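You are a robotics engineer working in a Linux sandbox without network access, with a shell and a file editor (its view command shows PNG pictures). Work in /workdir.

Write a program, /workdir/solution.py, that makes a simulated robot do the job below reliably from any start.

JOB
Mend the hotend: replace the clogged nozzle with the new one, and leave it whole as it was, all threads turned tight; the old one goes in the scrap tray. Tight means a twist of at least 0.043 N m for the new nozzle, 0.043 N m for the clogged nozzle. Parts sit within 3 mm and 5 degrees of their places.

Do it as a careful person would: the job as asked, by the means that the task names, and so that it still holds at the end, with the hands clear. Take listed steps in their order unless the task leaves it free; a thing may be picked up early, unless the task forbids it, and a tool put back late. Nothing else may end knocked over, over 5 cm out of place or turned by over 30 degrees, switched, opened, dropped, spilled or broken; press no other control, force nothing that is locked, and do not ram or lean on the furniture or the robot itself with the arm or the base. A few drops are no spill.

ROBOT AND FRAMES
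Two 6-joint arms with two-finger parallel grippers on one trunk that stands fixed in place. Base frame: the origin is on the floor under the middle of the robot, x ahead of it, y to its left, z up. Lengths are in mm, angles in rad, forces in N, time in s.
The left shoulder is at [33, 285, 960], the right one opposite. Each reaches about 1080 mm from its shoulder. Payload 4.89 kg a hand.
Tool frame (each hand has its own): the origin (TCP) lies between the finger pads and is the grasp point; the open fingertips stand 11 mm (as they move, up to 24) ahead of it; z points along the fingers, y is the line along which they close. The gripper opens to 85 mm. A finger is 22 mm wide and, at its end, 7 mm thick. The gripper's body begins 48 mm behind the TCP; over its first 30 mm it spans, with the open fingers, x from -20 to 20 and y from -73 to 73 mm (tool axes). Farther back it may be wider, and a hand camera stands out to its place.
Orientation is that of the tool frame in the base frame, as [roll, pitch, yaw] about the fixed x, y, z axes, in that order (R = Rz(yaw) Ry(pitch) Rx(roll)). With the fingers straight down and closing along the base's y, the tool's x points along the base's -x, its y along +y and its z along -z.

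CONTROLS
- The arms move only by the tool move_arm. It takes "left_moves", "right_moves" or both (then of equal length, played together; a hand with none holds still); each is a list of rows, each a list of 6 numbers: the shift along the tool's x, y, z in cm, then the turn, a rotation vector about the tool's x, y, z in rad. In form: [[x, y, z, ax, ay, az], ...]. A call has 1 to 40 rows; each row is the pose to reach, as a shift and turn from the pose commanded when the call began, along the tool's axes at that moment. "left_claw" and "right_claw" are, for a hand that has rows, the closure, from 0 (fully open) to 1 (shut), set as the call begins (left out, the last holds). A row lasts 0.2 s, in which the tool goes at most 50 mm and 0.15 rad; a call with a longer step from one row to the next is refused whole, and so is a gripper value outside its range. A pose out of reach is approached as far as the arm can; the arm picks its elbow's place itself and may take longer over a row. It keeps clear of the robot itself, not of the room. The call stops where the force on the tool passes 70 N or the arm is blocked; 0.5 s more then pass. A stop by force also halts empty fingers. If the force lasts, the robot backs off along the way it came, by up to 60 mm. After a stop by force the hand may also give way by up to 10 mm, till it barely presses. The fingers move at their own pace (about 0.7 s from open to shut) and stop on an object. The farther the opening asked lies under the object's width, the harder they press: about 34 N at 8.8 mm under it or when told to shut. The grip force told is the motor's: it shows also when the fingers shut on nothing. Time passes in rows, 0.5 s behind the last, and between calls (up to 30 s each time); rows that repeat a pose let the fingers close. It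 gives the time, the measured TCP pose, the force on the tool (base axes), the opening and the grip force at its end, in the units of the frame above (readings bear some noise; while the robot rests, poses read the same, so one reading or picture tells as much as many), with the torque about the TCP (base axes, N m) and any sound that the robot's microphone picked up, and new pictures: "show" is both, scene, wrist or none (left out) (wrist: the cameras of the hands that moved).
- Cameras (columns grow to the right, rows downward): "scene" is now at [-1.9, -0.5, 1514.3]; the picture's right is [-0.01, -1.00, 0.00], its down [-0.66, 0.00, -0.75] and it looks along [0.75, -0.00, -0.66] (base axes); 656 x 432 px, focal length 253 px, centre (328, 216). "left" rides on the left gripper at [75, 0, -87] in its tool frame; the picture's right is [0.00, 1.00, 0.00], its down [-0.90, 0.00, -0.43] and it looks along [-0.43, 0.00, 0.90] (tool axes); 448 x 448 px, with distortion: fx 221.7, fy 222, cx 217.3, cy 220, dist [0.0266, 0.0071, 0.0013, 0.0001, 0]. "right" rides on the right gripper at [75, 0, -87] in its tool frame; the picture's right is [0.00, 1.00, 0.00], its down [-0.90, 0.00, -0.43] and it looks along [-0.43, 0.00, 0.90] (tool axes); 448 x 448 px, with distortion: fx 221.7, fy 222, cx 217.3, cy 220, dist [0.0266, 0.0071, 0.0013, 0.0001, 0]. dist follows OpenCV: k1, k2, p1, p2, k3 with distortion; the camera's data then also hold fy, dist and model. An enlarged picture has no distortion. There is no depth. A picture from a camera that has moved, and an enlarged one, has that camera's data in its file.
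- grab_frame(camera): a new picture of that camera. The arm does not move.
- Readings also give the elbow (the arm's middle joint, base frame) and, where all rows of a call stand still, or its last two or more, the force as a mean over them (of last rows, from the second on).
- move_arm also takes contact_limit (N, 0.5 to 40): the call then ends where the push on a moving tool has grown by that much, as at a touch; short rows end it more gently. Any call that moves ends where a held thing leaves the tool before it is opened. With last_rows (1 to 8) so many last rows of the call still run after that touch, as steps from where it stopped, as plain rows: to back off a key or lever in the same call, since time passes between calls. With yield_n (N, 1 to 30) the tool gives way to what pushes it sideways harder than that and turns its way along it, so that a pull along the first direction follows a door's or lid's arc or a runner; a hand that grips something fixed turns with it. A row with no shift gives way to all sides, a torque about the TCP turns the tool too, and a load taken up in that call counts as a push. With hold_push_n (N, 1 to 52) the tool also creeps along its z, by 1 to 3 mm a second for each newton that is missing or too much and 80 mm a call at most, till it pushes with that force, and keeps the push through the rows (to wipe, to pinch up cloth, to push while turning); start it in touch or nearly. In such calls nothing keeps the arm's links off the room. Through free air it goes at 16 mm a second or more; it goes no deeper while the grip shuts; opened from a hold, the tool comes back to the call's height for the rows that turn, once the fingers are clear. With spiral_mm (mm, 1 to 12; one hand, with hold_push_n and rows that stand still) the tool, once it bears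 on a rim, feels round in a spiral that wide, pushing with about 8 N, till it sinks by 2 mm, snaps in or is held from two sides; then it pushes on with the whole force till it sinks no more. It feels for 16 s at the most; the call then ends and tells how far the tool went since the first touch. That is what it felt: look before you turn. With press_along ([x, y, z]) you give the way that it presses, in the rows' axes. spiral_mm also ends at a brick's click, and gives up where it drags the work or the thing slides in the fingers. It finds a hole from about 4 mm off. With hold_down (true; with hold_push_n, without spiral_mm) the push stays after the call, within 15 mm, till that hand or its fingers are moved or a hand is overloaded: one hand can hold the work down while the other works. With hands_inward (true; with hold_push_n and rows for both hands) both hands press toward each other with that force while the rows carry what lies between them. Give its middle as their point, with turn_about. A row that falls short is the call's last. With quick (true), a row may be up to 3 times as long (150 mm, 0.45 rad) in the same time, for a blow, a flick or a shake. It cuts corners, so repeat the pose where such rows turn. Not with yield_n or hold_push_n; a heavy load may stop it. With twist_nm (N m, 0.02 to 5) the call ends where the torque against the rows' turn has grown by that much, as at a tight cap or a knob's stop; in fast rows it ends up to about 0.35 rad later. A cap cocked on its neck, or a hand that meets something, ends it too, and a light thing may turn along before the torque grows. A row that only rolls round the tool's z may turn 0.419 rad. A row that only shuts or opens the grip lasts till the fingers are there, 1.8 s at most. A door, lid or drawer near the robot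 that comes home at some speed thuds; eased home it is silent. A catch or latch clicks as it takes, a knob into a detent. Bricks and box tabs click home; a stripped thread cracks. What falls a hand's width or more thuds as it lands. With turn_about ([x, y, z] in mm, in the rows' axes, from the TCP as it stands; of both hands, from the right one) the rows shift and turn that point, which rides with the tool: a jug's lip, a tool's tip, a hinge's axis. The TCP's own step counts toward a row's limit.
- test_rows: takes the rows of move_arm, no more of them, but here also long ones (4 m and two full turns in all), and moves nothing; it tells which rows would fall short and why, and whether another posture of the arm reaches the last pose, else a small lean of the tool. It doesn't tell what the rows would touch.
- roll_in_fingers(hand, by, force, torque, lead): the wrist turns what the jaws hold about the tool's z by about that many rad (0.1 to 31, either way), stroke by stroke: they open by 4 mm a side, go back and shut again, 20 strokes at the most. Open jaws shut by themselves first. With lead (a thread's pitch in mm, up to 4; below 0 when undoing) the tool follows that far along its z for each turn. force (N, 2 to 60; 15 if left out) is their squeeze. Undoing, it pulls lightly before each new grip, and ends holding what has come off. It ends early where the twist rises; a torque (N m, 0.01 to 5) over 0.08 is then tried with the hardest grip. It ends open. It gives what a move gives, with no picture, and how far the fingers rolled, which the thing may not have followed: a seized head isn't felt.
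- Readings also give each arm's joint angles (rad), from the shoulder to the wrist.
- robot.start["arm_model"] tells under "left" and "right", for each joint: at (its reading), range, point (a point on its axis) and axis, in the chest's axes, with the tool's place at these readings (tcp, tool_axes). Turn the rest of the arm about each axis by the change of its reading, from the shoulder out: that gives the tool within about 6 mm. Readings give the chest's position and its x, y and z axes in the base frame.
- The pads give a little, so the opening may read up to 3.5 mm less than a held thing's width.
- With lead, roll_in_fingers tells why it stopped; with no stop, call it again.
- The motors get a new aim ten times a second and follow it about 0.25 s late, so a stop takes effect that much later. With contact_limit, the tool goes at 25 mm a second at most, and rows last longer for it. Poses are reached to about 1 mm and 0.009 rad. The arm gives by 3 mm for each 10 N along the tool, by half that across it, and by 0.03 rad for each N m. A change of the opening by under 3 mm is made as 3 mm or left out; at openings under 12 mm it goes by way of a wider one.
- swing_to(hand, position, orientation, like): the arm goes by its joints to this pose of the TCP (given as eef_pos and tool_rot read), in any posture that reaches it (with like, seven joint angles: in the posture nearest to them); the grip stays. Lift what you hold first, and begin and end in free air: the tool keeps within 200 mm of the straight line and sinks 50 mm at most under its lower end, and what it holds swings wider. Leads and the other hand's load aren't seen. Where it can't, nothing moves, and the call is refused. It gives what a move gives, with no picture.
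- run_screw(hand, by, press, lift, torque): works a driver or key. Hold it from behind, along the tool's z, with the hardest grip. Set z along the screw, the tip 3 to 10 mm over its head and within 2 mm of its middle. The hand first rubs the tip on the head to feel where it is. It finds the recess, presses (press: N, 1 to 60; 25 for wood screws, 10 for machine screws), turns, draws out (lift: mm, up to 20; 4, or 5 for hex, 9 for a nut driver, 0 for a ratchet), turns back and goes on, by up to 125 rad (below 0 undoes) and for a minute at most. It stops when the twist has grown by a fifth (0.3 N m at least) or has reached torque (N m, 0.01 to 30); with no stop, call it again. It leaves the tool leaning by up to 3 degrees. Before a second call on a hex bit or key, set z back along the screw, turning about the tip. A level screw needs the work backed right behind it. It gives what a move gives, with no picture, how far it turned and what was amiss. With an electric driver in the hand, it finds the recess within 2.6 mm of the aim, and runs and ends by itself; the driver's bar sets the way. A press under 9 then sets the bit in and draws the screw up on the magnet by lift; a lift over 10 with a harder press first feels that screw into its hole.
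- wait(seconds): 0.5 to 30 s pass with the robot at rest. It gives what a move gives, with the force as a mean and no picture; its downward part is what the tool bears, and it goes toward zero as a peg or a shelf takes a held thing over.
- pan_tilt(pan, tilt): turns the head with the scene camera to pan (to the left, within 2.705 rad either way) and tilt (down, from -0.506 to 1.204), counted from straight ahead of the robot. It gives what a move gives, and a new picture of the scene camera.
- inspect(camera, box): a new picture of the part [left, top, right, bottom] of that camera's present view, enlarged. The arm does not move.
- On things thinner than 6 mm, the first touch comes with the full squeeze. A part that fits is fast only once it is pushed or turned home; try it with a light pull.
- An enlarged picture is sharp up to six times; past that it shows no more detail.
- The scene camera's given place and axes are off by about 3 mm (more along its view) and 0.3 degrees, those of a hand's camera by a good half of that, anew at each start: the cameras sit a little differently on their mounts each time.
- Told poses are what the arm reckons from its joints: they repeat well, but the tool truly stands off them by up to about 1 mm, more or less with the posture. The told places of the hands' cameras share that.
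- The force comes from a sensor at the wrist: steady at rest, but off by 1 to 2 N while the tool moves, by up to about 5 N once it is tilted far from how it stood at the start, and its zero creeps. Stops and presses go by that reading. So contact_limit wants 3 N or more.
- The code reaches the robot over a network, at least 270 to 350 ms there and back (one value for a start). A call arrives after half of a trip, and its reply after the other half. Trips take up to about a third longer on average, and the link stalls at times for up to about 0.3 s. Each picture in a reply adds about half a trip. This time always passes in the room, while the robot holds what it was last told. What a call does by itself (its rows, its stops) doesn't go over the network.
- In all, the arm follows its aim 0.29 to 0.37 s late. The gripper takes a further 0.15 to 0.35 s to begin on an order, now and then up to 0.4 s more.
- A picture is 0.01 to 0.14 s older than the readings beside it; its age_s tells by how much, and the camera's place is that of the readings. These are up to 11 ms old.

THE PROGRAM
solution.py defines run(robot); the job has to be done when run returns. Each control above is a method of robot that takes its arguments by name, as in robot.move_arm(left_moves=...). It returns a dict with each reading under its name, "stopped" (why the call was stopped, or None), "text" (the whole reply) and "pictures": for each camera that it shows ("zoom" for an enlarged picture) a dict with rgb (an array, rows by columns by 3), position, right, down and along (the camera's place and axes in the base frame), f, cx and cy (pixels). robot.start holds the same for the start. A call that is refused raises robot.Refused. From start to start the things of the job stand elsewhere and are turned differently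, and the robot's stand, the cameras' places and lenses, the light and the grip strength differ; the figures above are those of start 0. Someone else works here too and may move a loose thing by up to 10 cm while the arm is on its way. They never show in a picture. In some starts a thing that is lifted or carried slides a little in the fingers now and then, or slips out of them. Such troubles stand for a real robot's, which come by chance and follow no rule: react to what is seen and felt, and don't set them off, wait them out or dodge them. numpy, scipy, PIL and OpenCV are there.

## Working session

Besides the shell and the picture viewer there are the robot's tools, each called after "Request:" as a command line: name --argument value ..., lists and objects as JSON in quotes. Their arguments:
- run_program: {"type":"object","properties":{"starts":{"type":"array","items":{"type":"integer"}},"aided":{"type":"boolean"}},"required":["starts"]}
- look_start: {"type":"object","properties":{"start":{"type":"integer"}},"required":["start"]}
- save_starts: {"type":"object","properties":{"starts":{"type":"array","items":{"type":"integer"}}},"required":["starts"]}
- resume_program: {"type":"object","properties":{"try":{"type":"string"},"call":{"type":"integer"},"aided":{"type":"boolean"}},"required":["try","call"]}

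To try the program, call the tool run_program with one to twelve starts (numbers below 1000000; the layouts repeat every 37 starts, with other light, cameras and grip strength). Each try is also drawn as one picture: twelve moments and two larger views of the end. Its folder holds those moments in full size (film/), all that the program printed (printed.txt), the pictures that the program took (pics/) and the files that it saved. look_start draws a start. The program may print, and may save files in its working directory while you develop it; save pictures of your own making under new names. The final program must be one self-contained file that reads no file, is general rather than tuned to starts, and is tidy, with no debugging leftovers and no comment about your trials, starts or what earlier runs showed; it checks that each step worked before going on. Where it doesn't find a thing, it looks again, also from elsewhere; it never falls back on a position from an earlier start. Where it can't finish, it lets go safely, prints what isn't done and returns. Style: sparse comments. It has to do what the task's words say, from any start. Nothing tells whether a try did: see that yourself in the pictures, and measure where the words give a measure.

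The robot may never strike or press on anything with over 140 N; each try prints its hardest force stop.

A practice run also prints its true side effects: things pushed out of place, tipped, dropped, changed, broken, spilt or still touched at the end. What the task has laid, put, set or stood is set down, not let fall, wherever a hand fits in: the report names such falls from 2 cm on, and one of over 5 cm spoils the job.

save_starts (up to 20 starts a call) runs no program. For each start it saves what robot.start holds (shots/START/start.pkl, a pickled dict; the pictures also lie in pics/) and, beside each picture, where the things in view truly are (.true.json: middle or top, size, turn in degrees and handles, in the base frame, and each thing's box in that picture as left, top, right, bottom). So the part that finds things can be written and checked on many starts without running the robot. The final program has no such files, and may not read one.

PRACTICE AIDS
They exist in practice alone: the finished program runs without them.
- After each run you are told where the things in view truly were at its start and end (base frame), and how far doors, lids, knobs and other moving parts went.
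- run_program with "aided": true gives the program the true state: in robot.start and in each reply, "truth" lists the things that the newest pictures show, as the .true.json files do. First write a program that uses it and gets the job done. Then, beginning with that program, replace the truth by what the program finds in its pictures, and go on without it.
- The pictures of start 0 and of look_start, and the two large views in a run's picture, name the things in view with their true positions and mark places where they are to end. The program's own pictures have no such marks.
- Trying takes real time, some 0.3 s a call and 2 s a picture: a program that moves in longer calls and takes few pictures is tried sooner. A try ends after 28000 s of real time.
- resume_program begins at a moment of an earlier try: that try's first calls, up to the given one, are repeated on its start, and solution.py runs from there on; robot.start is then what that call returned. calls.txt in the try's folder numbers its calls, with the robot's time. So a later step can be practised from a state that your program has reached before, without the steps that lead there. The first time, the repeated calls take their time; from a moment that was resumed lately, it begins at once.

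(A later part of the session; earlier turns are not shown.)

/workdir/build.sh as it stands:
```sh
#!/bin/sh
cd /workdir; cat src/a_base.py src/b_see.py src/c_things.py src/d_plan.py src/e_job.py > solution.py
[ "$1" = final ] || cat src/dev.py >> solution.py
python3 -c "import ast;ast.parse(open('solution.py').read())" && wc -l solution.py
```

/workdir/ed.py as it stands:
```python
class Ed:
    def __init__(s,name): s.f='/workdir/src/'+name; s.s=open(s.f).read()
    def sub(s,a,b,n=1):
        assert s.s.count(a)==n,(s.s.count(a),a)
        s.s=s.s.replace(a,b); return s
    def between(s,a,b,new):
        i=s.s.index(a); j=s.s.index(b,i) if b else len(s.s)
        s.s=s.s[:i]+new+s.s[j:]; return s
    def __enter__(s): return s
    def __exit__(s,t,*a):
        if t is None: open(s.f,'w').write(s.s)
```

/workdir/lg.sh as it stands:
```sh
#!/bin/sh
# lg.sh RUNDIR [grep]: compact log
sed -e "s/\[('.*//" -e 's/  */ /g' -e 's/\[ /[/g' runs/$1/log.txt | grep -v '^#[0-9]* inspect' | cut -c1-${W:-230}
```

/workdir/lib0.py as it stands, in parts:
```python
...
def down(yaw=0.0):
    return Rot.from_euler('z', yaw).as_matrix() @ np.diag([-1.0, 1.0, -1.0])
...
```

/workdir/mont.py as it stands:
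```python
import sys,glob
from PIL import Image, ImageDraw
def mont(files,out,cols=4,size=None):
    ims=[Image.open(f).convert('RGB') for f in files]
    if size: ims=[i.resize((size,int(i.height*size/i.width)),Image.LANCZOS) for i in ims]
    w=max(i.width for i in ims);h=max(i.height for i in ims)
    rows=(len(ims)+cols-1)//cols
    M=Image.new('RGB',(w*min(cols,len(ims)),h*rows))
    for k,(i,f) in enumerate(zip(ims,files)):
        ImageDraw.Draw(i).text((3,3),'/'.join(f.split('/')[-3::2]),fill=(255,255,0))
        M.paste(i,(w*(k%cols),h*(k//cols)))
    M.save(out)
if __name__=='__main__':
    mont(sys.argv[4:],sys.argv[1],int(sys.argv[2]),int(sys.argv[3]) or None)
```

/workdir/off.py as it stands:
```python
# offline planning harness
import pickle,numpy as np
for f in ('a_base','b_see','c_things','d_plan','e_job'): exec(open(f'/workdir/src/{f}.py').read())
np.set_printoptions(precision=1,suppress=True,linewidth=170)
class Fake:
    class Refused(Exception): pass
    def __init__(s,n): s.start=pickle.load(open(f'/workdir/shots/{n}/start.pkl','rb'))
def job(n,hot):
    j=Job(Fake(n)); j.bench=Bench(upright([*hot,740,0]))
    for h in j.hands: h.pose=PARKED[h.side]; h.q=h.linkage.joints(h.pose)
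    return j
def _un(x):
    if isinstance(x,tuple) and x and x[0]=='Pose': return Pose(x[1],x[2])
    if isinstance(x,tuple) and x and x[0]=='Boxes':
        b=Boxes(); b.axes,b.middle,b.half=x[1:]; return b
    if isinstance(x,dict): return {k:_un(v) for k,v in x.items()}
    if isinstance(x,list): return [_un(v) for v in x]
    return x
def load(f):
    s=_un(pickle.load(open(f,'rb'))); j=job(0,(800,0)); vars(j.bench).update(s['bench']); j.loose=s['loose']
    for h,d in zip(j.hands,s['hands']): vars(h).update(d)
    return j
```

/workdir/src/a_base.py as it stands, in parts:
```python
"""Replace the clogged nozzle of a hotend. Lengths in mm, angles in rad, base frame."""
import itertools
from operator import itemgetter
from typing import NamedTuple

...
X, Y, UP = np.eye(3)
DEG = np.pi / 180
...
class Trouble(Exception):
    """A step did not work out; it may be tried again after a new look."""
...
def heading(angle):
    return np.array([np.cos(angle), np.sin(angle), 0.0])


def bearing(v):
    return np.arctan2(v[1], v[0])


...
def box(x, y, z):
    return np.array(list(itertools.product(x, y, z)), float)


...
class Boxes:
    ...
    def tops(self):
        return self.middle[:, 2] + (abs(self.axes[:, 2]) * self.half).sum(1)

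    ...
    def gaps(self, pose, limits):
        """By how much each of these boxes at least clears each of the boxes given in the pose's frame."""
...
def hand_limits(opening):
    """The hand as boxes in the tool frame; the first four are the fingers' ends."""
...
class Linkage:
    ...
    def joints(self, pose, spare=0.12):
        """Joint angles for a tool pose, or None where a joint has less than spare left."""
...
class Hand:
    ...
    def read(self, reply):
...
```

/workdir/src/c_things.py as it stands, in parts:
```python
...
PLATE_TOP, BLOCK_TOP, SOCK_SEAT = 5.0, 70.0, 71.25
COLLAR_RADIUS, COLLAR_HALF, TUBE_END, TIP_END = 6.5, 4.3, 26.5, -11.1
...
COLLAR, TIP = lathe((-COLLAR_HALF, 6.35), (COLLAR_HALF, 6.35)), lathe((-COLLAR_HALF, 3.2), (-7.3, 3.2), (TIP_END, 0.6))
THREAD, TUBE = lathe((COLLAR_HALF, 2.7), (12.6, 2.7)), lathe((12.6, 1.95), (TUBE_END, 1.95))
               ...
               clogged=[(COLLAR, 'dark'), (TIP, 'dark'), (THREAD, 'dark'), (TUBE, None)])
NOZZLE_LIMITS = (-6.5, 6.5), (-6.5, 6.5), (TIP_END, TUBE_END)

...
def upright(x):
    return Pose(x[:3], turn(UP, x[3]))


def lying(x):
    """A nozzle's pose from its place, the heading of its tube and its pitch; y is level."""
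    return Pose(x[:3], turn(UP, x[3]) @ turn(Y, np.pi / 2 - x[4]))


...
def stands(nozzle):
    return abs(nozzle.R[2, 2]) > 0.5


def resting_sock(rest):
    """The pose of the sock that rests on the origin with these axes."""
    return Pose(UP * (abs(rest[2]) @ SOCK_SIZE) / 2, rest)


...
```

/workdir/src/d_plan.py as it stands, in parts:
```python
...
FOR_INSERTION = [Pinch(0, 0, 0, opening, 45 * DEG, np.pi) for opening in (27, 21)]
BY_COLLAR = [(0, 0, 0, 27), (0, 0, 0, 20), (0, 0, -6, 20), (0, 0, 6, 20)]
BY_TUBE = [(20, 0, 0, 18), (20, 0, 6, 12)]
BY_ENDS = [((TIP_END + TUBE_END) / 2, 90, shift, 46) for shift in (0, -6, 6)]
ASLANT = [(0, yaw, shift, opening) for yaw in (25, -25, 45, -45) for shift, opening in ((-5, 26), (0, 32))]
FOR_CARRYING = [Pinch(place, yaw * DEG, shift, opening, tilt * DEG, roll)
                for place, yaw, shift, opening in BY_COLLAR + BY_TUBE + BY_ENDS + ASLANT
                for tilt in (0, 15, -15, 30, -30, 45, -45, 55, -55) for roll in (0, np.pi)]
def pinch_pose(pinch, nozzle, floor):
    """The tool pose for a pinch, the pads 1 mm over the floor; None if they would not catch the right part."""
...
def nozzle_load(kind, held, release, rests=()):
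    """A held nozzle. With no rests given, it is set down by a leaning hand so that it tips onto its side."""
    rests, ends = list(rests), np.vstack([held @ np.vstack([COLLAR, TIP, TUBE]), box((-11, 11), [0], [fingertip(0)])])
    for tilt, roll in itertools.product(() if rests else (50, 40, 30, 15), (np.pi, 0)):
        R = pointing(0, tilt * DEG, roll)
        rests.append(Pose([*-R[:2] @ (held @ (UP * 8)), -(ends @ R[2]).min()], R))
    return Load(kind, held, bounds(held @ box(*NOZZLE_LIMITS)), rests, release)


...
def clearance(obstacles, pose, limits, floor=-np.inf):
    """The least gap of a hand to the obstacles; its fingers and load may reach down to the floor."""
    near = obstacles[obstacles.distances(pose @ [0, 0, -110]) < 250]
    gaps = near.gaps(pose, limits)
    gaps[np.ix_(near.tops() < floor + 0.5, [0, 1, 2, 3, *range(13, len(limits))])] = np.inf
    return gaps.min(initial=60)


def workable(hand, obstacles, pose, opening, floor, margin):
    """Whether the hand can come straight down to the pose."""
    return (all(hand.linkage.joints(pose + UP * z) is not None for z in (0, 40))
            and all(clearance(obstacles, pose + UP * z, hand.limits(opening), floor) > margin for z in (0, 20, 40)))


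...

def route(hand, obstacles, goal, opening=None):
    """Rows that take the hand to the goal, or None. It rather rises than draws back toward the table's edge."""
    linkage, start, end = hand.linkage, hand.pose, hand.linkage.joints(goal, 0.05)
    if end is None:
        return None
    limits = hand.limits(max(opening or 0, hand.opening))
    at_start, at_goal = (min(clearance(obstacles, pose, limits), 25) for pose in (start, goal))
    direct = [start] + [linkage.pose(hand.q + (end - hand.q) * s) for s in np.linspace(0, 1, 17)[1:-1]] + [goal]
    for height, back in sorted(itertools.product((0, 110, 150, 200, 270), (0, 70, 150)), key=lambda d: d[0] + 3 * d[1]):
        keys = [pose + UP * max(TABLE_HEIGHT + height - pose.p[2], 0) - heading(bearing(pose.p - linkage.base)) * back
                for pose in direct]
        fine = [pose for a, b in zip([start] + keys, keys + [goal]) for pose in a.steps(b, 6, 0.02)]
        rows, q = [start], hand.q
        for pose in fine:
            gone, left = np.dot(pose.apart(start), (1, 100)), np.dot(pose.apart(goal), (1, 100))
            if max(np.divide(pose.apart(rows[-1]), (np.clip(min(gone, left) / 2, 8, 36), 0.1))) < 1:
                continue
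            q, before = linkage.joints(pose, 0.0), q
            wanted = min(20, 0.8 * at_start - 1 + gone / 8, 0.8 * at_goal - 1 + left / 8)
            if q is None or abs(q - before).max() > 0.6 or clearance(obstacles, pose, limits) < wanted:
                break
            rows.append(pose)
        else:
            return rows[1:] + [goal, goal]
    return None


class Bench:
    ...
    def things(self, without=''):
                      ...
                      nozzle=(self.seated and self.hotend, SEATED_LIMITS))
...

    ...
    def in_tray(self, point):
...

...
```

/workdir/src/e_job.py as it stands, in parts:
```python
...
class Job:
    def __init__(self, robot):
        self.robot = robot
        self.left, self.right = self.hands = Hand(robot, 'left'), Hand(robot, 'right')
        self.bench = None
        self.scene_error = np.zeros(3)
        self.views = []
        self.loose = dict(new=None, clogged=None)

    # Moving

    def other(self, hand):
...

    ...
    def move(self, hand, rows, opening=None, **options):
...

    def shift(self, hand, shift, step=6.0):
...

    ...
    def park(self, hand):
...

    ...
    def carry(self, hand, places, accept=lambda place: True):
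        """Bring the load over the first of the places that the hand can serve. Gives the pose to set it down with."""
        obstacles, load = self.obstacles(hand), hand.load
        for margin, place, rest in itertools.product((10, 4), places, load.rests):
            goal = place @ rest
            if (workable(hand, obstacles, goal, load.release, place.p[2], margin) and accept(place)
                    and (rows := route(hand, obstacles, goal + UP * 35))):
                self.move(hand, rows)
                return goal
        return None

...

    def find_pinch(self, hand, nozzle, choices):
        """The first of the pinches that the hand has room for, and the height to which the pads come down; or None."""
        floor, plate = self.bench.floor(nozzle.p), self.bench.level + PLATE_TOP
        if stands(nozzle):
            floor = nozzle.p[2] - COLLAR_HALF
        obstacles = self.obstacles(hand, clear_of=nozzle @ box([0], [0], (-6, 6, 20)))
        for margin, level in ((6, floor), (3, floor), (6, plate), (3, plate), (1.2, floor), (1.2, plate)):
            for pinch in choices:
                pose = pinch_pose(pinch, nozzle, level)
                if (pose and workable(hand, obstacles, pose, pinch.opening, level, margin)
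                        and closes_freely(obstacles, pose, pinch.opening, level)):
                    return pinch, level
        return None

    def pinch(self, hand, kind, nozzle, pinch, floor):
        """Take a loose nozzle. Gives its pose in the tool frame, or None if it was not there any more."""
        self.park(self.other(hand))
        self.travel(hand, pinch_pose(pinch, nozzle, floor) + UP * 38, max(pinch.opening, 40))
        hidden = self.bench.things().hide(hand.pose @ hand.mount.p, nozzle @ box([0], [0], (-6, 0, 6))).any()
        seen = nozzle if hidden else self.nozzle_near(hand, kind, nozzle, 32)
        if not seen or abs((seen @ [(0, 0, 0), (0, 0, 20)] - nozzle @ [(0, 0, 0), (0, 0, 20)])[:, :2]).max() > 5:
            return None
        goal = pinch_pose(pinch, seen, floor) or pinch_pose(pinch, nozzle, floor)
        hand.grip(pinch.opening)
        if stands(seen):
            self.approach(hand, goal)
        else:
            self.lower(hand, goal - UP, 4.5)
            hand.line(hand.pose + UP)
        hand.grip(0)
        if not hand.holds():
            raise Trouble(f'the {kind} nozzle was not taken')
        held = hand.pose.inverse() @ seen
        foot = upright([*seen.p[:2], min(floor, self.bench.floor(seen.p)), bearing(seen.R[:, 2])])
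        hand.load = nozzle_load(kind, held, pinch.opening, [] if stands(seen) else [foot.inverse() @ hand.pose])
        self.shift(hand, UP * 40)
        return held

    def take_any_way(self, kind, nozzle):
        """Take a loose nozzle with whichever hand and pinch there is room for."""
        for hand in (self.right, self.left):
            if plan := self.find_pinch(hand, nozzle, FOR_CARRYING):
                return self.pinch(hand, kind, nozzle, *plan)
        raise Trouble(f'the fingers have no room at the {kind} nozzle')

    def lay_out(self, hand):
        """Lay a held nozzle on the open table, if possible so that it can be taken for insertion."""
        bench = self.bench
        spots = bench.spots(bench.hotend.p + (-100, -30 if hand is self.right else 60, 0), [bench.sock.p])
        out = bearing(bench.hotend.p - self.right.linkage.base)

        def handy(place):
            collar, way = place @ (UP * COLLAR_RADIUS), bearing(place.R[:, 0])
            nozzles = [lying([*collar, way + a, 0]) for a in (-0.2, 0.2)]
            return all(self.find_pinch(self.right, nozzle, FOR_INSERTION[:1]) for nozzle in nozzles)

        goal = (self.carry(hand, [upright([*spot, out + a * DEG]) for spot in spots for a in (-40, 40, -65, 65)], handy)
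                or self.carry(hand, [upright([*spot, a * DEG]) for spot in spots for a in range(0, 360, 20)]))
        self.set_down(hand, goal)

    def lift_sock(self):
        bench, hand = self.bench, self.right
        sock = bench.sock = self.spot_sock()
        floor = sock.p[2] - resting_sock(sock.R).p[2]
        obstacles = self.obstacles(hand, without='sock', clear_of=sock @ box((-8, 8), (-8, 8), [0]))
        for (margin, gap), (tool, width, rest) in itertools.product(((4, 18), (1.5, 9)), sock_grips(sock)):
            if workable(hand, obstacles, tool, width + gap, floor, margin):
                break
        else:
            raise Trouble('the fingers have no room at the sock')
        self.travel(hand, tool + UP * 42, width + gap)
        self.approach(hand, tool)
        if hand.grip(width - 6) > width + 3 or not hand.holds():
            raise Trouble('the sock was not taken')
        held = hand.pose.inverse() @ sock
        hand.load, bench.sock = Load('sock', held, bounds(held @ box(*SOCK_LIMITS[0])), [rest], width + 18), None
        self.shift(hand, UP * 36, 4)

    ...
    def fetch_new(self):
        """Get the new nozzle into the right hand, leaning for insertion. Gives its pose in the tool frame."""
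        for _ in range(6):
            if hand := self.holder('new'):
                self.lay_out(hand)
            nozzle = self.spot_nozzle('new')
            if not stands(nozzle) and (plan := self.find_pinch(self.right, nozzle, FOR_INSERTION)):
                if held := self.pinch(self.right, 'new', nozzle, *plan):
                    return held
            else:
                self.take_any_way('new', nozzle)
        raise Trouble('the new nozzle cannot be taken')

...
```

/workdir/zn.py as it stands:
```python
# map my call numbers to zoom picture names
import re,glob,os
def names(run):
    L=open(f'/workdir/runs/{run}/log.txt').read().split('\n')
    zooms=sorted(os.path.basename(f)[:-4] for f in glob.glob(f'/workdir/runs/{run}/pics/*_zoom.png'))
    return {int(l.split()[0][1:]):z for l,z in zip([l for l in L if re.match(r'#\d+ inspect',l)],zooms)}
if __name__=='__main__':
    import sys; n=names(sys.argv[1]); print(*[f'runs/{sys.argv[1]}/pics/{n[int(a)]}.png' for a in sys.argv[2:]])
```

```bash
cd /workdir; python3 - <<'EOF'
from ed import Ed
with Ed('a_base.py') as e:
    e.sub("import itertools\n", "import itertools\nfrom collections import Counter\n")
with Ed('c_things.py') as e:
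    e.sub("NOZZLE_LIMITS = ", "NOZZLE_POINTS = np.vstack([COLLAR, TIP, TUBE])\nNOZZLE_LIMITS = ")
with Ed('d_plan.py') as e:
    e.between("BY_TUBE =", "ASLANT =", """BY_ENDS = [((TIP_END + TUBE_END) / 2, yaw, shift, 46) for yaw, shift in ((90, 0), (90, -6), (90, 6), (75, 0), (105, 0))]
BY_TUBE = [(20, 0, 0, 18), (20, 0, 6, 12), (23, 0, 3, 12)]
""")
    e.sub("BY_COLLAR + BY_TUBE + BY_ENDS + ASLANT", "BY_COLLAR + BY_ENDS + BY_TUBE + ASLANT")
    e.sub("held @ np.vstack([COLLAR, TIP, TUBE])", "held @ NOZZLE_POINTS")
    e.between("def workable(", "def route(", '''def leeway(hand, obstacles, pose, opening, floor):
    """The least gap as the hand comes straight down to the pose."""
    if any(hand.linkage.joints(pose + UP * z) is None for z in (0, 40)):
        return -np.inf
    return min(clearance(obstacles, pose + UP * z, hand.limits(opening), floor) for z in (0, 20, 40))


def closes_freely(obstacles, pose, opening, nozzle, floor):
    """Whether the fingers get from that opening to the nozzle without sweeping anything along."""
    width = np.ptp(nozzle @ NOZZLE_POINTS @ pose.R[:, 1])
    return all(clearance(obstacles, pose, hand_limits(less), floor) > 0 for less in np.arange(opening - 10, width, -10))


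''')
    e.sub('''    limits = hand.limits(max(opening or 0, hand.opening))
    at_start, at_goal = (min(clearance(obstacles, pose, limits), 25) for pose in (start, goal))
''', '''    early, late = hand.limits(max(opening or 0, hand.opening)), hand.limits(opening)
    at_start, at_goal = min(clearance(obstacles, start, early), 25), min(clearance(obstacles, goal, late), 25)
''')
    e.sub('''            wanted = min(20, 0.8 * at_start - 1 + gone / 8, 0.8 * at_goal - 1 + left / 8)
''', '''            wanted = min(20, 0.8 * at_start - 1 + gone / 8, 0.8 * at_goal - 1 + left / 8)
            limits = early if len(rows) < 6 else late
''')
with Ed('e_job.py') as e:
    e.sub("        self.loose = dict(new=None, clogged=None)\n", "        self.loose = dict(new=None, clogged=None)\n        self.tried = Counter()\n")
    e.sub("(workable(hand, obstacles, goal, load.release, place.p[2], margin) and accept(place)", "(leeway(hand, obstacles, goal, load.release, place.p[2]) > margin and accept(place)")
    e.sub("if workable(hand, obstacles, tool, width + gap, floor, margin):", "if leeway(hand, obstacles, tool, width + gap, floor) > margin:")
    e.between("    def find_pinch(", "        hidden = self.bench", '''    def pinches(self, nozzle, hands, choices, margin):
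        """The better first, ways to take a nozzle: the hand, the pinch and the height to which the pads come down."""
        bench, found = self.bench, []
        floor = nozzle.p[2] - COLLAR_HALF if stands(nozzle) else bench.floor(nozzle.p)
        obstacles = bench.obstacles(clear_of=nozzle @ box([0], [0], (-6, 6, 20)))
        levels = {floor, max(floor, bench.level + PLATE_TOP)}
        for hand, level, (rank, pinch) in itertools.product(hands, levels, enumerate(choices)):
            pose = pinch_pose(pinch, nozzle, level)
            gap = leeway(hand, obstacles, pose, pinch.opening, level) if pose else -np.inf
            if gap > margin and closes_freely(obstacles, pose, pinch.opening, nozzle, level):
                drawbacks = sum((rank / len(choices), level > floor, hand is self.left, self.tried[pinch] / 2))
                found.append((3 * drawbacks - min(gap, 6), (hand, pinch, level)))
        return [way for _, way in sorted(found, key=first)]

    def hover(self, nozzle, ways):
        """Bring a hand over the nozzle for the first of the ways that it can get to. Gives that way, or None."""
        for hand, pinch, floor in ways[:20]:
            self.park(self.other(hand))
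            obstacles, over = self.obstacles(hand), pinch_pose(pinch, nozzle, floor) + UP * 38
            opening = max(pinch.opening, 40 if clearance(obstacles, over, hand_limits(40)) > 3 else 0)
            if rows := route(hand, obstacles, over, opening):
                self.move(hand, rows, opening)
                return hand, pinch, floor
        return None

    def pinch(self, kind, nozzle, hand, pinch, floor):
        """Take a nozzle from right above. Tells whether it was still there."""
''')
    e.sub('''.max() > 5:
            return None
''', '''.max() > 5:
            return False
        self.tried[pinch] += 1
''')
    e.sub('''        self.shift(hand, UP * 40)
        return held
''', '''        self.shift(hand, UP * 40)
        self.tried[pinch] -= 1
        return True
''')
    e.between("        for hand in (self.right, self.left):\n            if plan", "    def lay_out", '''        way = self.hover(nozzle, self.pinches(nozzle, self.hands, FOR_CARRYING, 0))
        if not way:
            raise Trouble(f'the fingers have no room at the {kind} nozzle')
        self.pinch(kind, nozzle, *way)

''')
    e.sub("all(self.find_pinch(self.right, nozzle, FOR_INSERTION[:1]) for nozzle in nozzles)", "all(self.pinches(nozzle, [self.right], FOR_INSERTION[:1], 5) for nozzle in nozzles)")
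    e.between("            if not stands(nozzle) and (plan", "        raise Trouble('the new nozzle cannot be taken')", '''            ways = [] if stands(nozzle) else self.pinches(nozzle, [self.right], FOR_INSERTION, 2)
            if not (way := self.hover(nozzle, ways)):
                self.take_any_way('new', nozzle)
            elif self.pinch('new', nozzle, *way):
                return self.right.load.pose
''')
    e.sub("self.tried = Counter()", "self.failed = Counter()")
    e.s = e.s.replace("self.tried[", "self.failed[")
EOF
./build.sh final; awk 'length>120{print NR": ("length") "$0}' solution.py; sed -n '/    def pinch(self/,/    def lay_out/p' solution.py
cat > /tmp/t5.py <<'EOF'
exec(open('/workdir/off.py').read())
import glob,time,collections
rng=np.random.default_rng(0)
def choose(j,nz):
    for name,ways in (('I',j.pinches(nz,[j.right],FOR_INSERTION,2)),('C',None)):
        ways=ways if ways is not None else j.pinches(nz,j.hands,FOR_CARRYING,0)
        for k,(h,p,lv) in enumerate(ways[:20]):
            obs=j.bench.obstacles(); g=pinch_pose(p,nz,lv); over=g+UP*38
            o=max(p.opening,40 if clearance(obs,over,hand_limits(40))>3 else 0)
            if route(h,obs,over,o):
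                return (name,h.side[0],k,*[round(float(v)) for v in (p.place,p.yaw/DEG,p.shift,p.opening,p.tilt/DEG,p.roll,o)]),leeway(h,j.bench.obstacles(clear_of=nz@box([0],[0],(-6,6,20))),g,p.opening,lv),len(ways)
    return None,0,0
if __name__=='__main__':
  for d,nzs in (('138',None),('147',None),('138',(786,-46))):
    f=sorted(glob.glob(f'/workdir/runs/029_start{d}/state*'))[0]
    j=load(f); nz0=j.loose['new']; res=collections.defaultdict(list); t=time.time()
    if nzs: nz0=lying([791.5,-40,747,-133*DEG,0.0]); nz0.p[2]=751.3
    for i in range(20):
        nz=lying([*(nz0.p+rng.normal(0,1,3)*[1,1,.3]),bearing(nz0.R[:,2])+rng.normal(0,2.5)*DEG,0])
        k,gap,n=choose(j,nz); res[k].append((round(gap,1),n))
    print(d,nzs,round((time.time()-t)/20,1),'s')
    for k,v in res.items(): print('  ',k,len(v),'gap',min(v)[0],max(v)[0],'ways',min(x[1] for x in v))
EOF
python3 /tmp/t5.py; grep -m2 "nozzle_near<spot_nozzle" <(sed -n '/spot_nozzle<fetch_new/,$p' runs/028_start124/log.txt)
```

```text
1513 solution.py
    def pinch(self, kind, nozzle, hand, pinch, floor):
        """Take a nozzle from right above. Tells whether it was still there."""
        hidden = self.bench.things().hide(hand.pose @ hand.mount.p, nozzle @ box([0], [0], (-6, 0, 6))).any()
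        seen = nozzle if hidden else self.nozzle_near(hand, kind, nozzle, 32)
        if not seen or abs((seen @ [(0, 0, 0), (0, 0, 20)] - nozzle @ [(0, 0, 0), (0, 0, 20)])[:, :2]).max() > 5:
            return False
        self.failed[pinch] += 1
        goal = pinch_pose(pinch, seen, floor) or pinch_pose(pinch, nozzle, floor)
        hand.grip(pinch.opening)
        if stands(seen):
            self.approach(hand, goal)
        else:
            self.lower(hand, goal - UP, 4.5)
            hand.line(hand.pose + UP)
        hand.grip(0)
        if not hand.holds():
            raise Trouble(f'the {kind} nozzle was not taken')
        held = hand.pose.inverse() @ seen
        foot = upright([*seen.p[:2], min(floor, self.bench.floor(seen.p)), bearing(seen.R[:, 2])])
        hand.load = nozzle_load(kind, held, pinch.opening, [] if stands(seen) else [foot.inverse() @ hand.pose])
        self.shift(hand, UP * 40)
        self.failed[pinch] -= 1
        return True

    def take_any_way(self, kind, nozzle):
        """Take a loose nozzle with whichever hand and pinch there is room for."""
        way = self.hover(nozzle, self.pinches(nozzle, self.hands, FOR_CARRYING, 0))
        if not way:
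            raise Trouble(f'the fingers have no room at the {kind} nozzle')
        self.pinch(kind, nozzle, *way)

    def lay_out(self, hand):
138 None 0.8 s
   ('C', 'r', 0, 8, 90, 0, 46, 0, 0, 46) 20 gap 6.7 7.0 ways 27
147 None 0.6 s
   ('C', 'r', 0, 20, 0, 6, 12, -15, 0, 40) 17 gap 4.9 8.6 ways 20
   ('C', 'r', 0, 8, 105, 0, 46, 0, 0, 46) 1 gap 5.6 5.6 ways 22
   ('C', 'r', 0, 23, 0, 3, 12, -15, 0, 40) 1 gap 6.3 6.3 ways 19
   ('C', 'r', 1, 20, 0, 6, 12, -15, 3, 40) 1 gap 7.6 7.6 ways 24
138 (786, -46) 0.6 s
   ('C', 'r', 0, 20, 0, 0, 18, -15, 0, 40) 16 gap 6.0 8.9 ways 42
   ('C', 'r', 0, 20, 0, 6, 12, -15, 0, 40) 3 gap 9.7 11.9 ways 40
   ('C', 'r', 0, 8, 90, -6, 46, 15, 0, 46) 1 gap 5.8 5.8 ways 52
#52 inspect right nozzle_near<spot_nozzle<fetch_new  
   fit nozzle_near<spot_nozzle [52] [780.3 -50.  745.8] moved [-0.3 -0.3 -0.2] turn 6.0 share 0.96
```

```bash
cd /workdir; python3 - <<'EOF'
from ed import Ed
with Ed('e_job.py') as e:
    e.sub("self.failed[pinch] -= 1", "self.tried.clear()")
    e.s = e.s.replace("self.failed", "self.tried")
EOF
cat > /tmp/t6.py <<'EOF'
exec(open('/tmp/t5.py').read().split("if __name__")[0])
import sys
rng=np.random.default_rng(int(sys.argv[1]))
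res=collections.Counter(); bad=[]
for i in range(90):
    hot=(rng.choice([773,823]),rng.choice([-52,-102,-152,-202]))
    j=job(0,hot); b=j.bench; b.seated=False
    b.sock=resting_sock(np.eye(3))+np.array([hot[0]-75,hot[1]-125,740])
    a=rng.uniform(-2,2); b.tray=upright([*(b.hotend.p+heading(a)*rng.uniform(120,190)),rng.uniform(0,np.pi)])
    while True:
        p=b.hotend.p+heading(rng.uniform(-np.pi,np.pi))*rng.uniform(28,110); w=rng.uniform(-np.pi,np.pi)
        nz=lying([p[0],p[1],b.floor(p)+6.5,w,0])
        th=b.things(); th=th[th.tops()>748]
        if th.gaps(nz,[NOZZLE_LIMITS]).min()>0.5 and not b.in_tray(p): break
    k,gap,n=choose(j,nz)
    res[k and (k[0],k[1],k[3],k[4])]+=1
    if not k or gap<2: bad.append((hot,(nz.p-b.hotend.p).round().tolist(),round(w/DEG),k,round(gap,1),round(th.gaps(nz,[NOZZLE_LIMITS]).min(),1)))
print(dict(res)); [print(x) for x in bad]
EOF
(python3 /tmp/t6.py 1 & python3 /tmp/t6.py 2; wait); ./build.sh
```

```text
{('C', 'r', 0, 0): 43, ('I', 'r', 0, 0): 25, ('C', 'r', 8, 90): 11, ('C', 'r', 20, 0): 8, ('C', 'r', 8, 105): 2, ('C', 'r', 0, -45): 1}
{('I', 'r', 0, 0): 16, ('C', 'r', 0, 0): 44, ('C', 'r', 20, 0): 5, ('C', 'r', 8, 90): 20, ('C', 'r', 0, -25): 2, ('C', 'r', 8, 75): 1, ('C', 'r', 0, 45): 2}
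((np.int64(773), np.int64(-102)), [13.0, -67.0, 6.0], 173, ('C', 'r', 0, 20, 0, 6, 12, 0, 0, 40), np.float64(2.0), np.float64(1.5))
1598 solution.py
```

Request:
run_program --starts '[175,184,221,258,161]'

```text
start 175: the program ran to its end; ended at 540 s after 116 calls; force stops 0; side effects: none; picture: runs/030_start175/film.png
truly, at the start (base frame, mm): new nozzle middle [850.0, -68.0, 751.0], turned -101.0 degrees; silicone sock middle [823.0, -52.0, 811.0], turned -90.0 degrees; scrap top [938.0, -133.0, 744.0], turned -107.0 degrees; bearing pack middle [783.0, -302.0, 748.0], turned -6.0 degrees; brown mailer left inner wall middle [784.0, -400.0, 741.0], turned to 0.0 degrees (shut 90.0, open 0.0); brown mailer left wall top middle [784.0, -432.0, 741.0], turned to 0.0 degrees (shut 90.0, open 0.0); brown mailer left front ear middle [704.0, -474.0, 741.0], turned to -0.0 degrees (shut 90.0, open 0.0); brown mailer left outer wall middle [784.0, -464.0, 741.0], turned to -0.0 degrees (shut 90.0, open 0.0); brown mailer left back ear middle [864.0, -474.0, 741.0], turned to 0.0 degrees (shut 90.0, open 0.0); brown mailer front wall middle [703.0, -582.0, 741.0], turned to 0.0 degrees (shut 90.0, open 0.0); brown mailer middle [784.0, -582.0, 741.0], turned -90.0 degrees; scrap tray middle [938.0, -133.0, 751.0], turned -107.0 degrees
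truly, at the end (base frame, mm): new nozzle middle [823.0, -52.0, 807.0], turned -91.0 degrees; silicone sock middle [823.0, -52.0, 811.0], turned -90.0 degrees; scrap top [938.0, -133.0, 744.0], turned -107.0 degrees; brown mailer front wall middle [703.0, -582.0, 741.0], turned to 0.0 degrees (shut 90.0, open 0.0); brown mailer left front ear middle [704.0, -474.0, 741.0], turned to -0.0 degrees (shut 90.0, open 0.0); brown mailer right front ear middle [704.0, -690.0, 741.0], turned to -0.0 degrees (shut 90.0, open 0.0); brown mailer middle [784.0, -582.0, 741.0], turned -90.0 degrees; brown mailer left outer wall middle [784.0, -464.0, 741.0], turned to -0.0 degrees (shut 90.0, open 0.0); brown mailer right outer wall middle [784.0, -700.0, 741.0], turned to -0.0 degrees (shut 90.0, open 0.0); brown mailer left wall top middle [784.0, -432.0, 741.0], turned to 0.0 degrees (shut 90.0, open 0.0); brown mailer right wall top middle [784.0, -732.0, 741.0], turned to 0.0 degrees (shut 90.0, open 0.0); brown mailer left inner wall middle [784.0, -400.0, 741.0], turned to 0.0 degrees (shut 90.0, open 0.0)
truly, parts that move: brown mailer left inner wall turns from 90 (shut) to 0 (open) degrees: 0 at the start, 0 to 0 on the way, 0 at the end; brown mailer left wall top turns from 90 (shut) to 0 (open) degrees: 0 at the start, 0 to 0 on the way, 0 at the end; brown mailer left front ear turns from 90 (shut) to 0 (open) degrees: -0 at the start, -0 to -0 on the way, -0 at the end; brown mailer left outer wall turns from 90 (shut) to 0 (open) degrees: -0 at the start, -0 to -0 on the way, -0 at the end; brown mailer left back ear turns from 90 (shut) to 0 (open) degrees: 0 at the start, 0 to 0 on the way, 0 at the end; brown mailer front wall turns from 90 (shut) to 0 (open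) degrees: 0 at the start, 0 to 0 on the way, 0 at the end; brown mailer right front ear turns from 90 (shut) to 0 (open) degrees: -0 at the start, -0 to -0 on the way, -0 at the end; brown mailer right outer wall turns from 90 (shut) to 0 (open) degrees: -0 at the start, -0 to -0 on the way, -0 at the end
The hotend is mended.

start 184: the program ran to its end; ended at 529 s after 118 calls; force stops 0; side effects: none; picture: runs/030_start184/film.png
truly, at the start (base frame, mm): new nozzle middle [851.0, -27.0, 751.0], turned 108.0 degrees; silicone sock middle [823.0, -52.0, 811.0], turned -90.0 degrees; scrap top [928.0, -155.0, 744.0], turned -64.0 degrees; bearing pack middle [783.0, -302.0, 748.0], turned -6.0 degrees; brown mailer left front ear middle [704.0, -474.0, 741.0], turned to -0.0 degrees (shut 90.0, open 0.0); brown mailer left inner wall middle [784.0, -400.0, 741.0], turned to 0.0 degrees (shut 90.0, open 0.0); brown mailer left wall top middle [784.0, -432.0, 741.0], turned to 0.0 degrees (shut 90.0, open 0.0); brown mailer left outer wall middle [784.0, -464.0, 741.0], turned to -0.0 degrees (shut 90.0, open 0.0); brown mailer front wall middle [703.0, -582.0, 741.0], turned to 0.0 degrees (shut 90.0, open 0.0); brown mailer left back ear middle [864.0, -474.0, 741.0], turned to 0.0 degrees (shut 90.0, open 0.0); brown mailer middle [784.0, -582.0, 741.0], turned -90.0 degrees
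truly, at the end (base frame, mm): new nozzle middle [823.0, -52.0, 807.0], turned -177.0 degrees; silicone sock middle [823.0, -52.0, 811.0], turned -90.0 degrees; scrap top [928.0, -155.0, 744.0], turned -64.0 degrees; brown mailer front wall middle [703.0, -582.0, 741.0], turned to 0.0 degrees (shut 90.0, open 0.0); brown mailer left front ear middle [704.0, -474.0, 741.0], turned to -0.0 degrees (shut 90.0, open 0.0); brown mailer right front ear middle [704.0, -690.0, 741.0], turned to -0.0 degrees (shut 90.0, open 0.0); brown mailer middle [784.0, -582.0, 741.0], turned -90.0 degrees; brown mailer left outer wall middle [784.0, -464.0, 741.0], turned to -0.0 degrees (shut 90.0, open 0.0); brown mailer right outer wall middle [784.0, -700.0, 741.0], turned to -0.0 degrees (shut 90.0, open 0.0); brown mailer left wall top middle [784.0, -432.0, 741.0], turned to 0.0 degrees (shut 90.0, open 0.0); brown mailer right wall top middle [784.0, -732.0, 741.0], turned to 0.0 degrees (shut 90.0, open 0.0); brown mailer left inner wall middle [784.0, -400.0, 741.0], turned to 0.0 degrees (shut 90.0, open 0.0)
truly, parts that move: brown mailer left front ear turns from 90 (shut) to 0 (open) degrees: -0 at the start, -0 to -0 on the way, -0 at the end; brown mailer left inner wall turns from 90 (shut) to 0 (open) degrees: 0 at the start, 0 to 0 on the way, 0 at the end; brown mailer left wall top turns from 90 (shut) to 0 (open) degrees: 0 at the start, 0 to 0 on the way, 0 at the end; brown mailer left outer wall turns from 90 (shut) to 0 (open) degrees: -0 at the start, -0 to -0 on the way, -0 at the end; brown mailer front wall turns from 90 (shut) to 0 (open) degrees: 0 at the start, 0 to 0 on the way, 0 at the end; brown mailer left back ear turns from 90 (shut) to 0 (open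) degrees: 0 at the start, 0 to 0 on the way, 0 at the end; brown mailer right front ear turns from 90 (shut) to 0 (open) degrees: -0 at the start, -0 to -0 on the way, -0 at the end; brown mailer right outer wall turns from 90 (shut) to 0 (open) degrees: -0 at the start, -0 to -0 on the way, -0 at the end
The hotend is mended.

start 221: the program ran to its end; ended at 553 s after 119 calls; force stops 0; side effects: none; picture: runs/030_start221/film.png
truly, at the start (base frame, mm): silicone sock middle [823.0, -52.0, 811.0], turned -90.0 degrees; scrap top [928.0, -155.0, 744.0], turned -64.0 degrees; brown mailer left front ear middle [704.0, -474.0, 741.0], turned to -0.0 degrees (shut 90.0, open 0.0); bearing pack middle [783.0, -302.0, 748.0], turned -6.0 degrees; brown mailer left inner wall middle [784.0, -400.0, 741.0], turned to 0.0 degrees (shut 90.0, open 0.0); brown mailer left wall top middle [784.0, -432.0, 741.0], turned to 0.0 degrees (shut 90.0, open 0.0); brown mailer left outer wall middle [784.0, -464.0, 741.0], turned to -0.0 degrees (shut 90.0, open 0.0); brown mailer front wall middle [703.0, -582.0, 741.0], turned to 0.0 degrees (shut 90.0, open 0.0); brown mailer left back ear middle [864.0, -474.0, 741.0], turned to 0.0 degrees (shut 90.0, open 0.0); brown mailer middle [784.0, -582.0, 741.0], turned -90.0 degrees
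truly, at the end (base frame, mm): new nozzle middle [823.0, -52.0, 807.0], turned -178.0 degrees; silicone sock middle [823.0, -52.0, 811.0], turned -90.0 degrees; scrap top [928.0, -155.0, 744.0], turned -64.0 degrees; brown mailer front wall middle [703.0, -582.0, 741.0], turned to 0.0 degrees (shut 90.0, open 0.0); brown mailer left front ear middle [704.0, -474.0, 741.0], turned to -0.0 degrees (shut 90.0, open 0.0); brown mailer right front ear middle [704.0, -690.0, 741.0], turned to -0.0 degrees (shut 90.0, open 0.0); brown mailer middle [784.0, -582.0, 741.0], turned -90.0 degrees; brown mailer left outer wall middle [784.0, -464.0, 741.0], turned to -0.0 degrees (shut 90.0, open 0.0); brown mailer right outer wall middle [784.0, -700.0, 741.0], turned to -0.0 degrees (shut 90.0, open 0.0); brown mailer left wall top middle [784.0, -432.0, 741.0], turned to 0.0 degrees (shut 90.0, open 0.0); brown mailer right wall top middle [784.0, -732.0, 741.0], turned to 0.0 degrees (shut 90.0, open 0.0); brown mailer left inner wall middle [784.0, -400.0, 741.0], turned to 0.0 degrees (shut 90.0, open 0.0)
truly, parts that move: brown mailer left front ear turns from 90 (shut) to 0 (open) degrees: -0 at the start, -0 to -0 on the way, -0 at the end; brown mailer left inner wall turns from 90 (shut) to 0 (open) degrees: 0 at the start, 0 to 0 on the way, 0 at the end; brown mailer left wall top turns from 90 (shut) to 0 (open) degrees: 0 at the start, 0 to 0 on the way, 0 at the end; brown mailer left outer wall turns from 90 (shut) to 0 (open) degrees: -0 at the start, -0 to -0 on the way, -0 at the end; brown mailer front wall turns from 90 (shut) to 0 (open) degrees: 0 at the start, 0 to 0 on the way, 0 at the end; brown mailer left back ear turns from 90 (shut) to 0 (open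) degrees: 0 at the start, 0 to 0 on the way, 0 at the end; brown mailer right front ear turns from 90 (shut) to 0 (open) degrees: -0 at the start, -0 to -0 on the way, -0 at the end; brown mailer right outer wall turns from 90 (shut) to 0 (open) degrees: -0 at the start, -0 to -0 on the way, -0 at the end
The hotend is mended.

start 258: the program ran to its end; ended at 554 s after 120 calls; force stops 0; side effects: none; picture: runs/030_start258/film.png
truly, at the start (base frame, mm): silicone sock middle [823.0, -52.0, 811.0], turned -90.0 degrees; scrap top [928.0, -155.0, 744.0], turned -64.0 degrees; brown mailer left front ear middle [704.0, -474.0, 741.0], turned to -0.0 degrees (shut 90.0, open 0.0); bearing pack middle [783.0, -302.0, 748.0], turned -6.0 degrees; brown mailer left inner wall middle [784.0, -400.0, 741.0], turned to 0.0 degrees (shut 90.0, open 0.0); brown mailer left wall top middle [784.0, -432.0, 741.0], turned to 0.0 degrees (shut 90.0, open 0.0); brown mailer left outer wall middle [784.0, -464.0, 741.0], turned to -0.0 degrees (shut 90.0, open 0.0); brown mailer front wall middle [703.0, -582.0, 741.0], turned to 0.0 degrees (shut 90.0, open 0.0); brown mailer left back ear middle [864.0, -474.0, 741.0], turned to 0.0 degrees (shut 90.0, open 0.0); brown mailer middle [784.0, -582.0, 741.0], turned -90.0 degrees
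truly, at the end (base frame, mm): new nozzle middle [823.0, -52.0, 807.0], turned -111.0 degrees; silicone sock middle [823.0, -52.0, 811.0], turned -90.0 degrees; scrap top [928.0, -155.0, 744.0], turned -64.0 degrees; brown mailer front wall middle [703.0, -582.0, 741.0], turned to 0.0 degrees (shut 90.0, open 0.0); brown mailer left front ear middle [704.0, -474.0, 741.0], turned to -0.0 degrees (shut 90.0, open 0.0); brown mailer right front ear middle [704.0, -690.0, 741.0], turned to -0.0 degrees (shut 90.0, open 0.0); brown mailer middle [784.0, -582.0, 741.0], turned -90.0 degrees; brown mailer left outer wall middle [784.0, -464.0, 741.0], turned to -0.0 degrees (shut 90.0, open 0.0); brown mailer right outer wall middle [784.0, -700.0, 741.0], turned to -0.0 degrees (shut 90.0, open 0.0); brown mailer left wall top middle [784.0, -432.0, 741.0], turned to 0.0 degrees (shut 90.0, open 0.0); brown mailer right wall top middle [784.0, -732.0, 741.0], turned to 0.0 degrees (shut 90.0, open 0.0); brown mailer left inner wall middle [784.0, -400.0, 741.0], turned to 0.0 degrees (shut 90.0, open 0.0)
truly, parts that move: brown mailer left front ear turns from 90 (shut) to 0 (open) degrees: -0 at the start, -0 to -0 on the way, -0 at the end; brown mailer left inner wall turns from 90 (shut) to 0 (open) degrees: 0 at the start, 0 to 0 on the way, 0 at the end; brown mailer left wall top turns from 90 (shut) to 0 (open) degrees: 0 at the start, 0 to 0 on the way, 0 at the end; brown mailer left outer wall turns from 90 (shut) to 0 (open) degrees: -0 at the start, -0 to -0 on the way, -0 at the end; brown mailer front wall turns from 90 (shut) to 0 (open) degrees: 0 at the start, 0 to 0 on the way, 0 at the end; brown mailer left back ear turns from 90 (shut) to 0 (open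) degrees: 0 at the start, 0 to 0 on the way, 0 at the end; brown mailer right front ear turns from 90 (shut) to 0 (open) degrees: -0 at the start, -0 to -0 on the way, -0 at the end; brown mailer right outer wall turns from 90 (shut) to 0 (open) degrees: -0 at the start, -0 to -0 on the way, -0 at the end
The hotend is mended.

start 161: the program ran to its end; ended at 550 s after 118 calls; force stops 0; side effects: none; picture: runs/030_start161/film.png
truly, at the start (base frame, mm): new nozzle middle [786.0, -46.0, 747.0], turned -136.0 degrees; silicone sock middle [823.0, -52.0, 811.0], turned -90.0 degrees; scrap top [937.0, 81.0, 744.0], turned 156.0 degrees; bearing pack middle [783.0, -302.0, 748.0], turned -6.0 degrees; brown mailer left front ear middle [704.0, -474.0, 741.0], turned to -0.0 degrees (shut 90.0, open 0.0); brown mailer left inner wall middle [784.0, -400.0, 741.0], turned to 0.0 degrees (shut 90.0, open 0.0); brown mailer left wall top middle [784.0, -432.0, 741.0], turned to 0.0 degrees (shut 90.0, open 0.0); brown mailer left outer wall middle [784.0, -464.0, 741.0], turned to -0.0 degrees (shut 90.0, open 0.0); brown mailer front wall middle [703.0, -582.0, 741.0], turned to 0.0 degrees (shut 90.0, open 0.0)
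truly, at the end (base frame, mm): new nozzle middle [823.0, -52.0, 807.0], turned -156.0 degrees; silicone sock middle [823.0, -52.0, 811.0], turned -90.0 degrees; scrap top [937.0, 81.0, 744.0], turned 156.0 degrees; brown mailer front wall middle [703.0, -582.0, 741.0], turned to 0.0 degrees (shut 90.0, open 0.0); brown mailer left front ear middle [704.0, -474.0, 741.0], turned to -0.0 degrees (shut 90.0, open 0.0); brown mailer right front ear middle [704.0, -690.0, 741.0], turned to -0.0 degrees (shut 90.0, open 0.0); brown mailer middle [784.0, -582.0, 741.0], turned -90.0 degrees; brown mailer left outer wall middle [784.0, -464.0, 741.0], turned to -0.0 degrees (shut 90.0, open 0.0); brown mailer right outer wall middle [784.0, -700.0, 741.0], turned to -0.0 degrees (shut 90.0, open 0.0); brown mailer left wall top middle [784.0, -432.0, 741.0], turned to 0.0 degrees (shut 90.0, open 0.0); brown mailer right wall top middle [784.0, -732.0, 741.0], turned to 0.0 degrees (shut 90.0, open 0.0); brown mailer left inner wall middle [784.0, -400.0, 741.0], turned to 0.0 degrees (shut 90.0, open 0.0)
truly, parts that move: brown mailer left front ear turns from 90 (shut) to 0 (open) degrees: -0 at the start, -0 to -0 on the way, -0 at the end; brown mailer left inner wall turns from 90 (shut) to 0 (open) degrees: 0 at the start, 0 to 0 on the way, 0 at the end; brown mailer left wall top turns from 90 (shut) to 0 (open) degrees: 0 at the start, 0 to 0 on the way, 0 at the end; brown mailer left outer wall turns from 90 (shut) to 0 (open) degrees: -0 at the start, -0 to -0 on the way, -0 at the end; brown mailer front wall turns from 90 (shut) to 0 (open) degrees: 0 at the start, 0 to 0 on the way, 0 at the end; brown mailer right front ear turns from 90 (shut) to 0 (open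) degrees: -0 at the start, -0 to -0 on the way, -0 at the end; brown mailer right outer wall turns from 90 (shut) to 0 (open) degrees: -0 at the start, -0 to -0 on the way, -0 at the end; brown mailer right wall top turns from 90 (shut) to 0 (open) degrees: 0 at the start, 0 to 0 on the way, 0 at the end
The hotend is mended.
```

```bash
cd /workdir; W=150 ./lg.sh 028_start132 | sed -n '/^#26 /,/grip_collar/p' | grep -v "^ fit sock_cand" | head -48; ls runs/028_start132/pics | grep zoom | tr '\n' ' '; python3 zn.py 028_start132 17 19 21 31 33 35 37 39
```

```text
#26 61 R grip<lift_sock<take_sock_off [822.1 -102. 826.9] F [-0.4 0.2 0.7] tz 0.0 o 26.8 26.5 ['heard: pop'] 
#27 64 R shift<lift_sock<take_sock_off [821.8 -102. 862.5] F [-0.3 -0.1 -0.2] tz 0.0 o 26.8 26.2 
 route sock carry<put_sock_aside back 0 minx 744 top 890 rows 12
#28 67 R carry<put_sock_aside<take_sock_off [743.7 -217.8 803.7] F [-0.3 0.1 0.3] tz 0.0 o 20.3 0.2 ['stopped in row 11 (right hand): the held thing l
!! TROUBLE ('the right arm stopped: stopped in row 11 (right hand): the held thing left the tool; the commanded pose is now the measured one',) carry<
#29 wait recover<attempt 
#30 72 R face<spot_sock<lift_sock [741.8 -218.7 819.8] F [-0.3 -0.3 -0.1] tz 0.0 o 60.5 0.1 
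#32 77 R face<sightings<spot_sock [719.5 -240.7 932.7] F [-0.3 0.7 -0.2] tz -0.06 o 60.5 0.0 
 fit fit_sock<sock_candidates [33] [689.1 -219.7 749.3] moved [-0.1 4. -0. ] turn 0.0 share 0.97
#34 81 R face<spot_sock<lift_sock [681.6 -247.7 817.1] F [0.1 0.9 0.6] tz -0.03 o 60.5 0.0 
 fit fit_sock<sock_candidates [35] [690.2 -218.7 749.4] moved [0.1 0.7 0.1] turn 0.1 share 1.0
 fit hole_seen<spot_sock [35] [689. -219. 748.9] moved [-1.2 -0.3 -0.5] turn 0.0 share 0.82
#36 85 R face<tumbled_sock<spot_sock [674.1 -265.5 816.2] F [-0.3 1.2 0.4] tz -0.12 o 60.5 0.2 
#38 90 R face<tumbled_sock<spot_sock [693.4 -214.2 832.5] F [-0.3 0.2 -0.1] tz 0.01 o 60.5 0.1 
 fit fit_sock<tumbled_sock [37, 39] [688.9 -219.2 751.3] moved [-1.3 -0.4 2. ] turn 0.0 share 0.92
 fit hole_seen<tumbled_sock [37] [688.9 -219.5 751.2] moved [0. -0.3 -0.2] turn 0.0 share 0.69
 fit hole_seen<tumbled_sock [39] [689.1 -218.6 751.2] moved [0.1 0.6 -0.2] turn 0.0 share 0.67
 fit hole_seen<tumbled_sock [39] [688.1 -218. 751. ] moved [-0.8 1.1 -0.3] turn 0.0 share 0.65
 fit hole_seen<tumbled_sock [37] [688.8 -219.9 750.7] moved [-0.1 -0.7 -0.6] turn 0.0 share 0.32
#40 97 R travel<lift_sock<take_sock_off [709.6 -218.5 807.5] F [-2.5 2.1 0.2] tz 0.27 o 45.2 0.2 
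#41 100 R approach<lift_sock<take_sock_off [708.7 -219.4 765.2] F [-3.2 2.2 0.7] tz 0.32 o 45.2 0.0 
#42 102 R grip<lift_sock<take_sock_off [708.8 -219.5 765.9] F [-2.6 2.3 3.6] tz 0.31 o 20.3 5.8 
#43 106 R shift<lift_sock<take_sock_off [709.1 -219.4 801.1] F [-3. 2.3 0.4] tz 0.33 o 20.3 4.4 
 route sock carry<put_sock_aside back 0 minx 709 top 850 rows 32
#44 113 R carry<put_sock_aside<take_sock_off [755.9 -225.8 805.8] F [-2.2 1.9 0.6] tz 0.07 o 20.3 5.4 
#45 115 R approach<lower<set_down [756. -224.6 783.4] F [-1.8 1.7 0.9] tz 0.1 o 20.0 4.6 
#46 119 R touch<lower<set_down [756.2 -224.8 770.8] F [-2.2 1.8 0.7] tz 0.04 o 20.0 5.0 ['TOUCH'] 
#47 121 R let_go<set_down<put_sock_aside [756.2 -224.8 770.9] F [-2.3 1.4 0.3] tz 0.02 o 44.8 0.0 
#48 123 R shift<set_down<put_sock_aside [756.2 -225.1 816.4] F [-2. 2. 0.] tz 0.06 o 44.8 0.0 
#49 131 R travel<grip_collar<unscrew [822.1 -102.4 867.9] F [-0.2 0. 0.3] tz 0.02 o 25.9 0.1 
007_zoom.json 007_zoom.png 010_zoom.json 010_zoom.png 011_zoom.json 011_zoom.png 012_zoom.json 012_zoom.png 017_zoom.json 017_zoom.png 018_zoom.json 018_zoom.png 019_zoom.json 019_zoom.png 021_zoom.json 021_zoom.png 025_zoom.json 025_zoom.png 028_zoom.json 028_zoom.png 030_zoom.json 030_zoom.png 042_zoom.json 042_zoom.png 045_zoom.json 045_zoom.png 047_zoom.json 047_zoom.png 050_zoom.json 050_zoom.png 053_zoom.json 053_zoom.png 080_zoom.json 080_zoom.png 086_zoom.json 086_zoom.png 089_zoom.json 089_zoom.png 091_zoom.json 091_zoom.png 106_zoom.json 106_zoom.png 110_zoom.json 110_zoom.png 121_zoom.json 121_zoom.png 122_zoom.json 122_zoom.png 141_zoom.json 141_zoom.png 143_zoom.json 143_zoom.png 145_zoom.json 145_zoom.png 148_zoom.json 148_zoom.png 160_zoom.json 160_zoom.png 166_zoom.json 166_zoom.png 174_zoom.json 174_zoom.png 176_zoom.json 176_zoom.png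 178_zoom.json 178_zoom.png 181_zoom.json 181_zoom.png runs/028_start132/pics/021_zoom.png runs/028_start132/pics/025_zoom.png runs/028_start132/pics/028_zoom.png runs/028_start132/pics/042_zoom.png runs/028_start132/pics/045_zoom.png runs/028_start132/pics/047_zoom.png runs/028_start132/pics/050_zoom.png runs/028_start132/pics/053_zoom.png
```

```bash
cd /workdir; P=runs/028_start132/pics; python3 mont.py /tmp/m.png 3 448 $P/021_zoom.png $P/025_zoom.png $P/028_zoom.png $P/047_zoom.png $P/050_zoom.png $P/053_zoom.png
```

```text
(no output)
```

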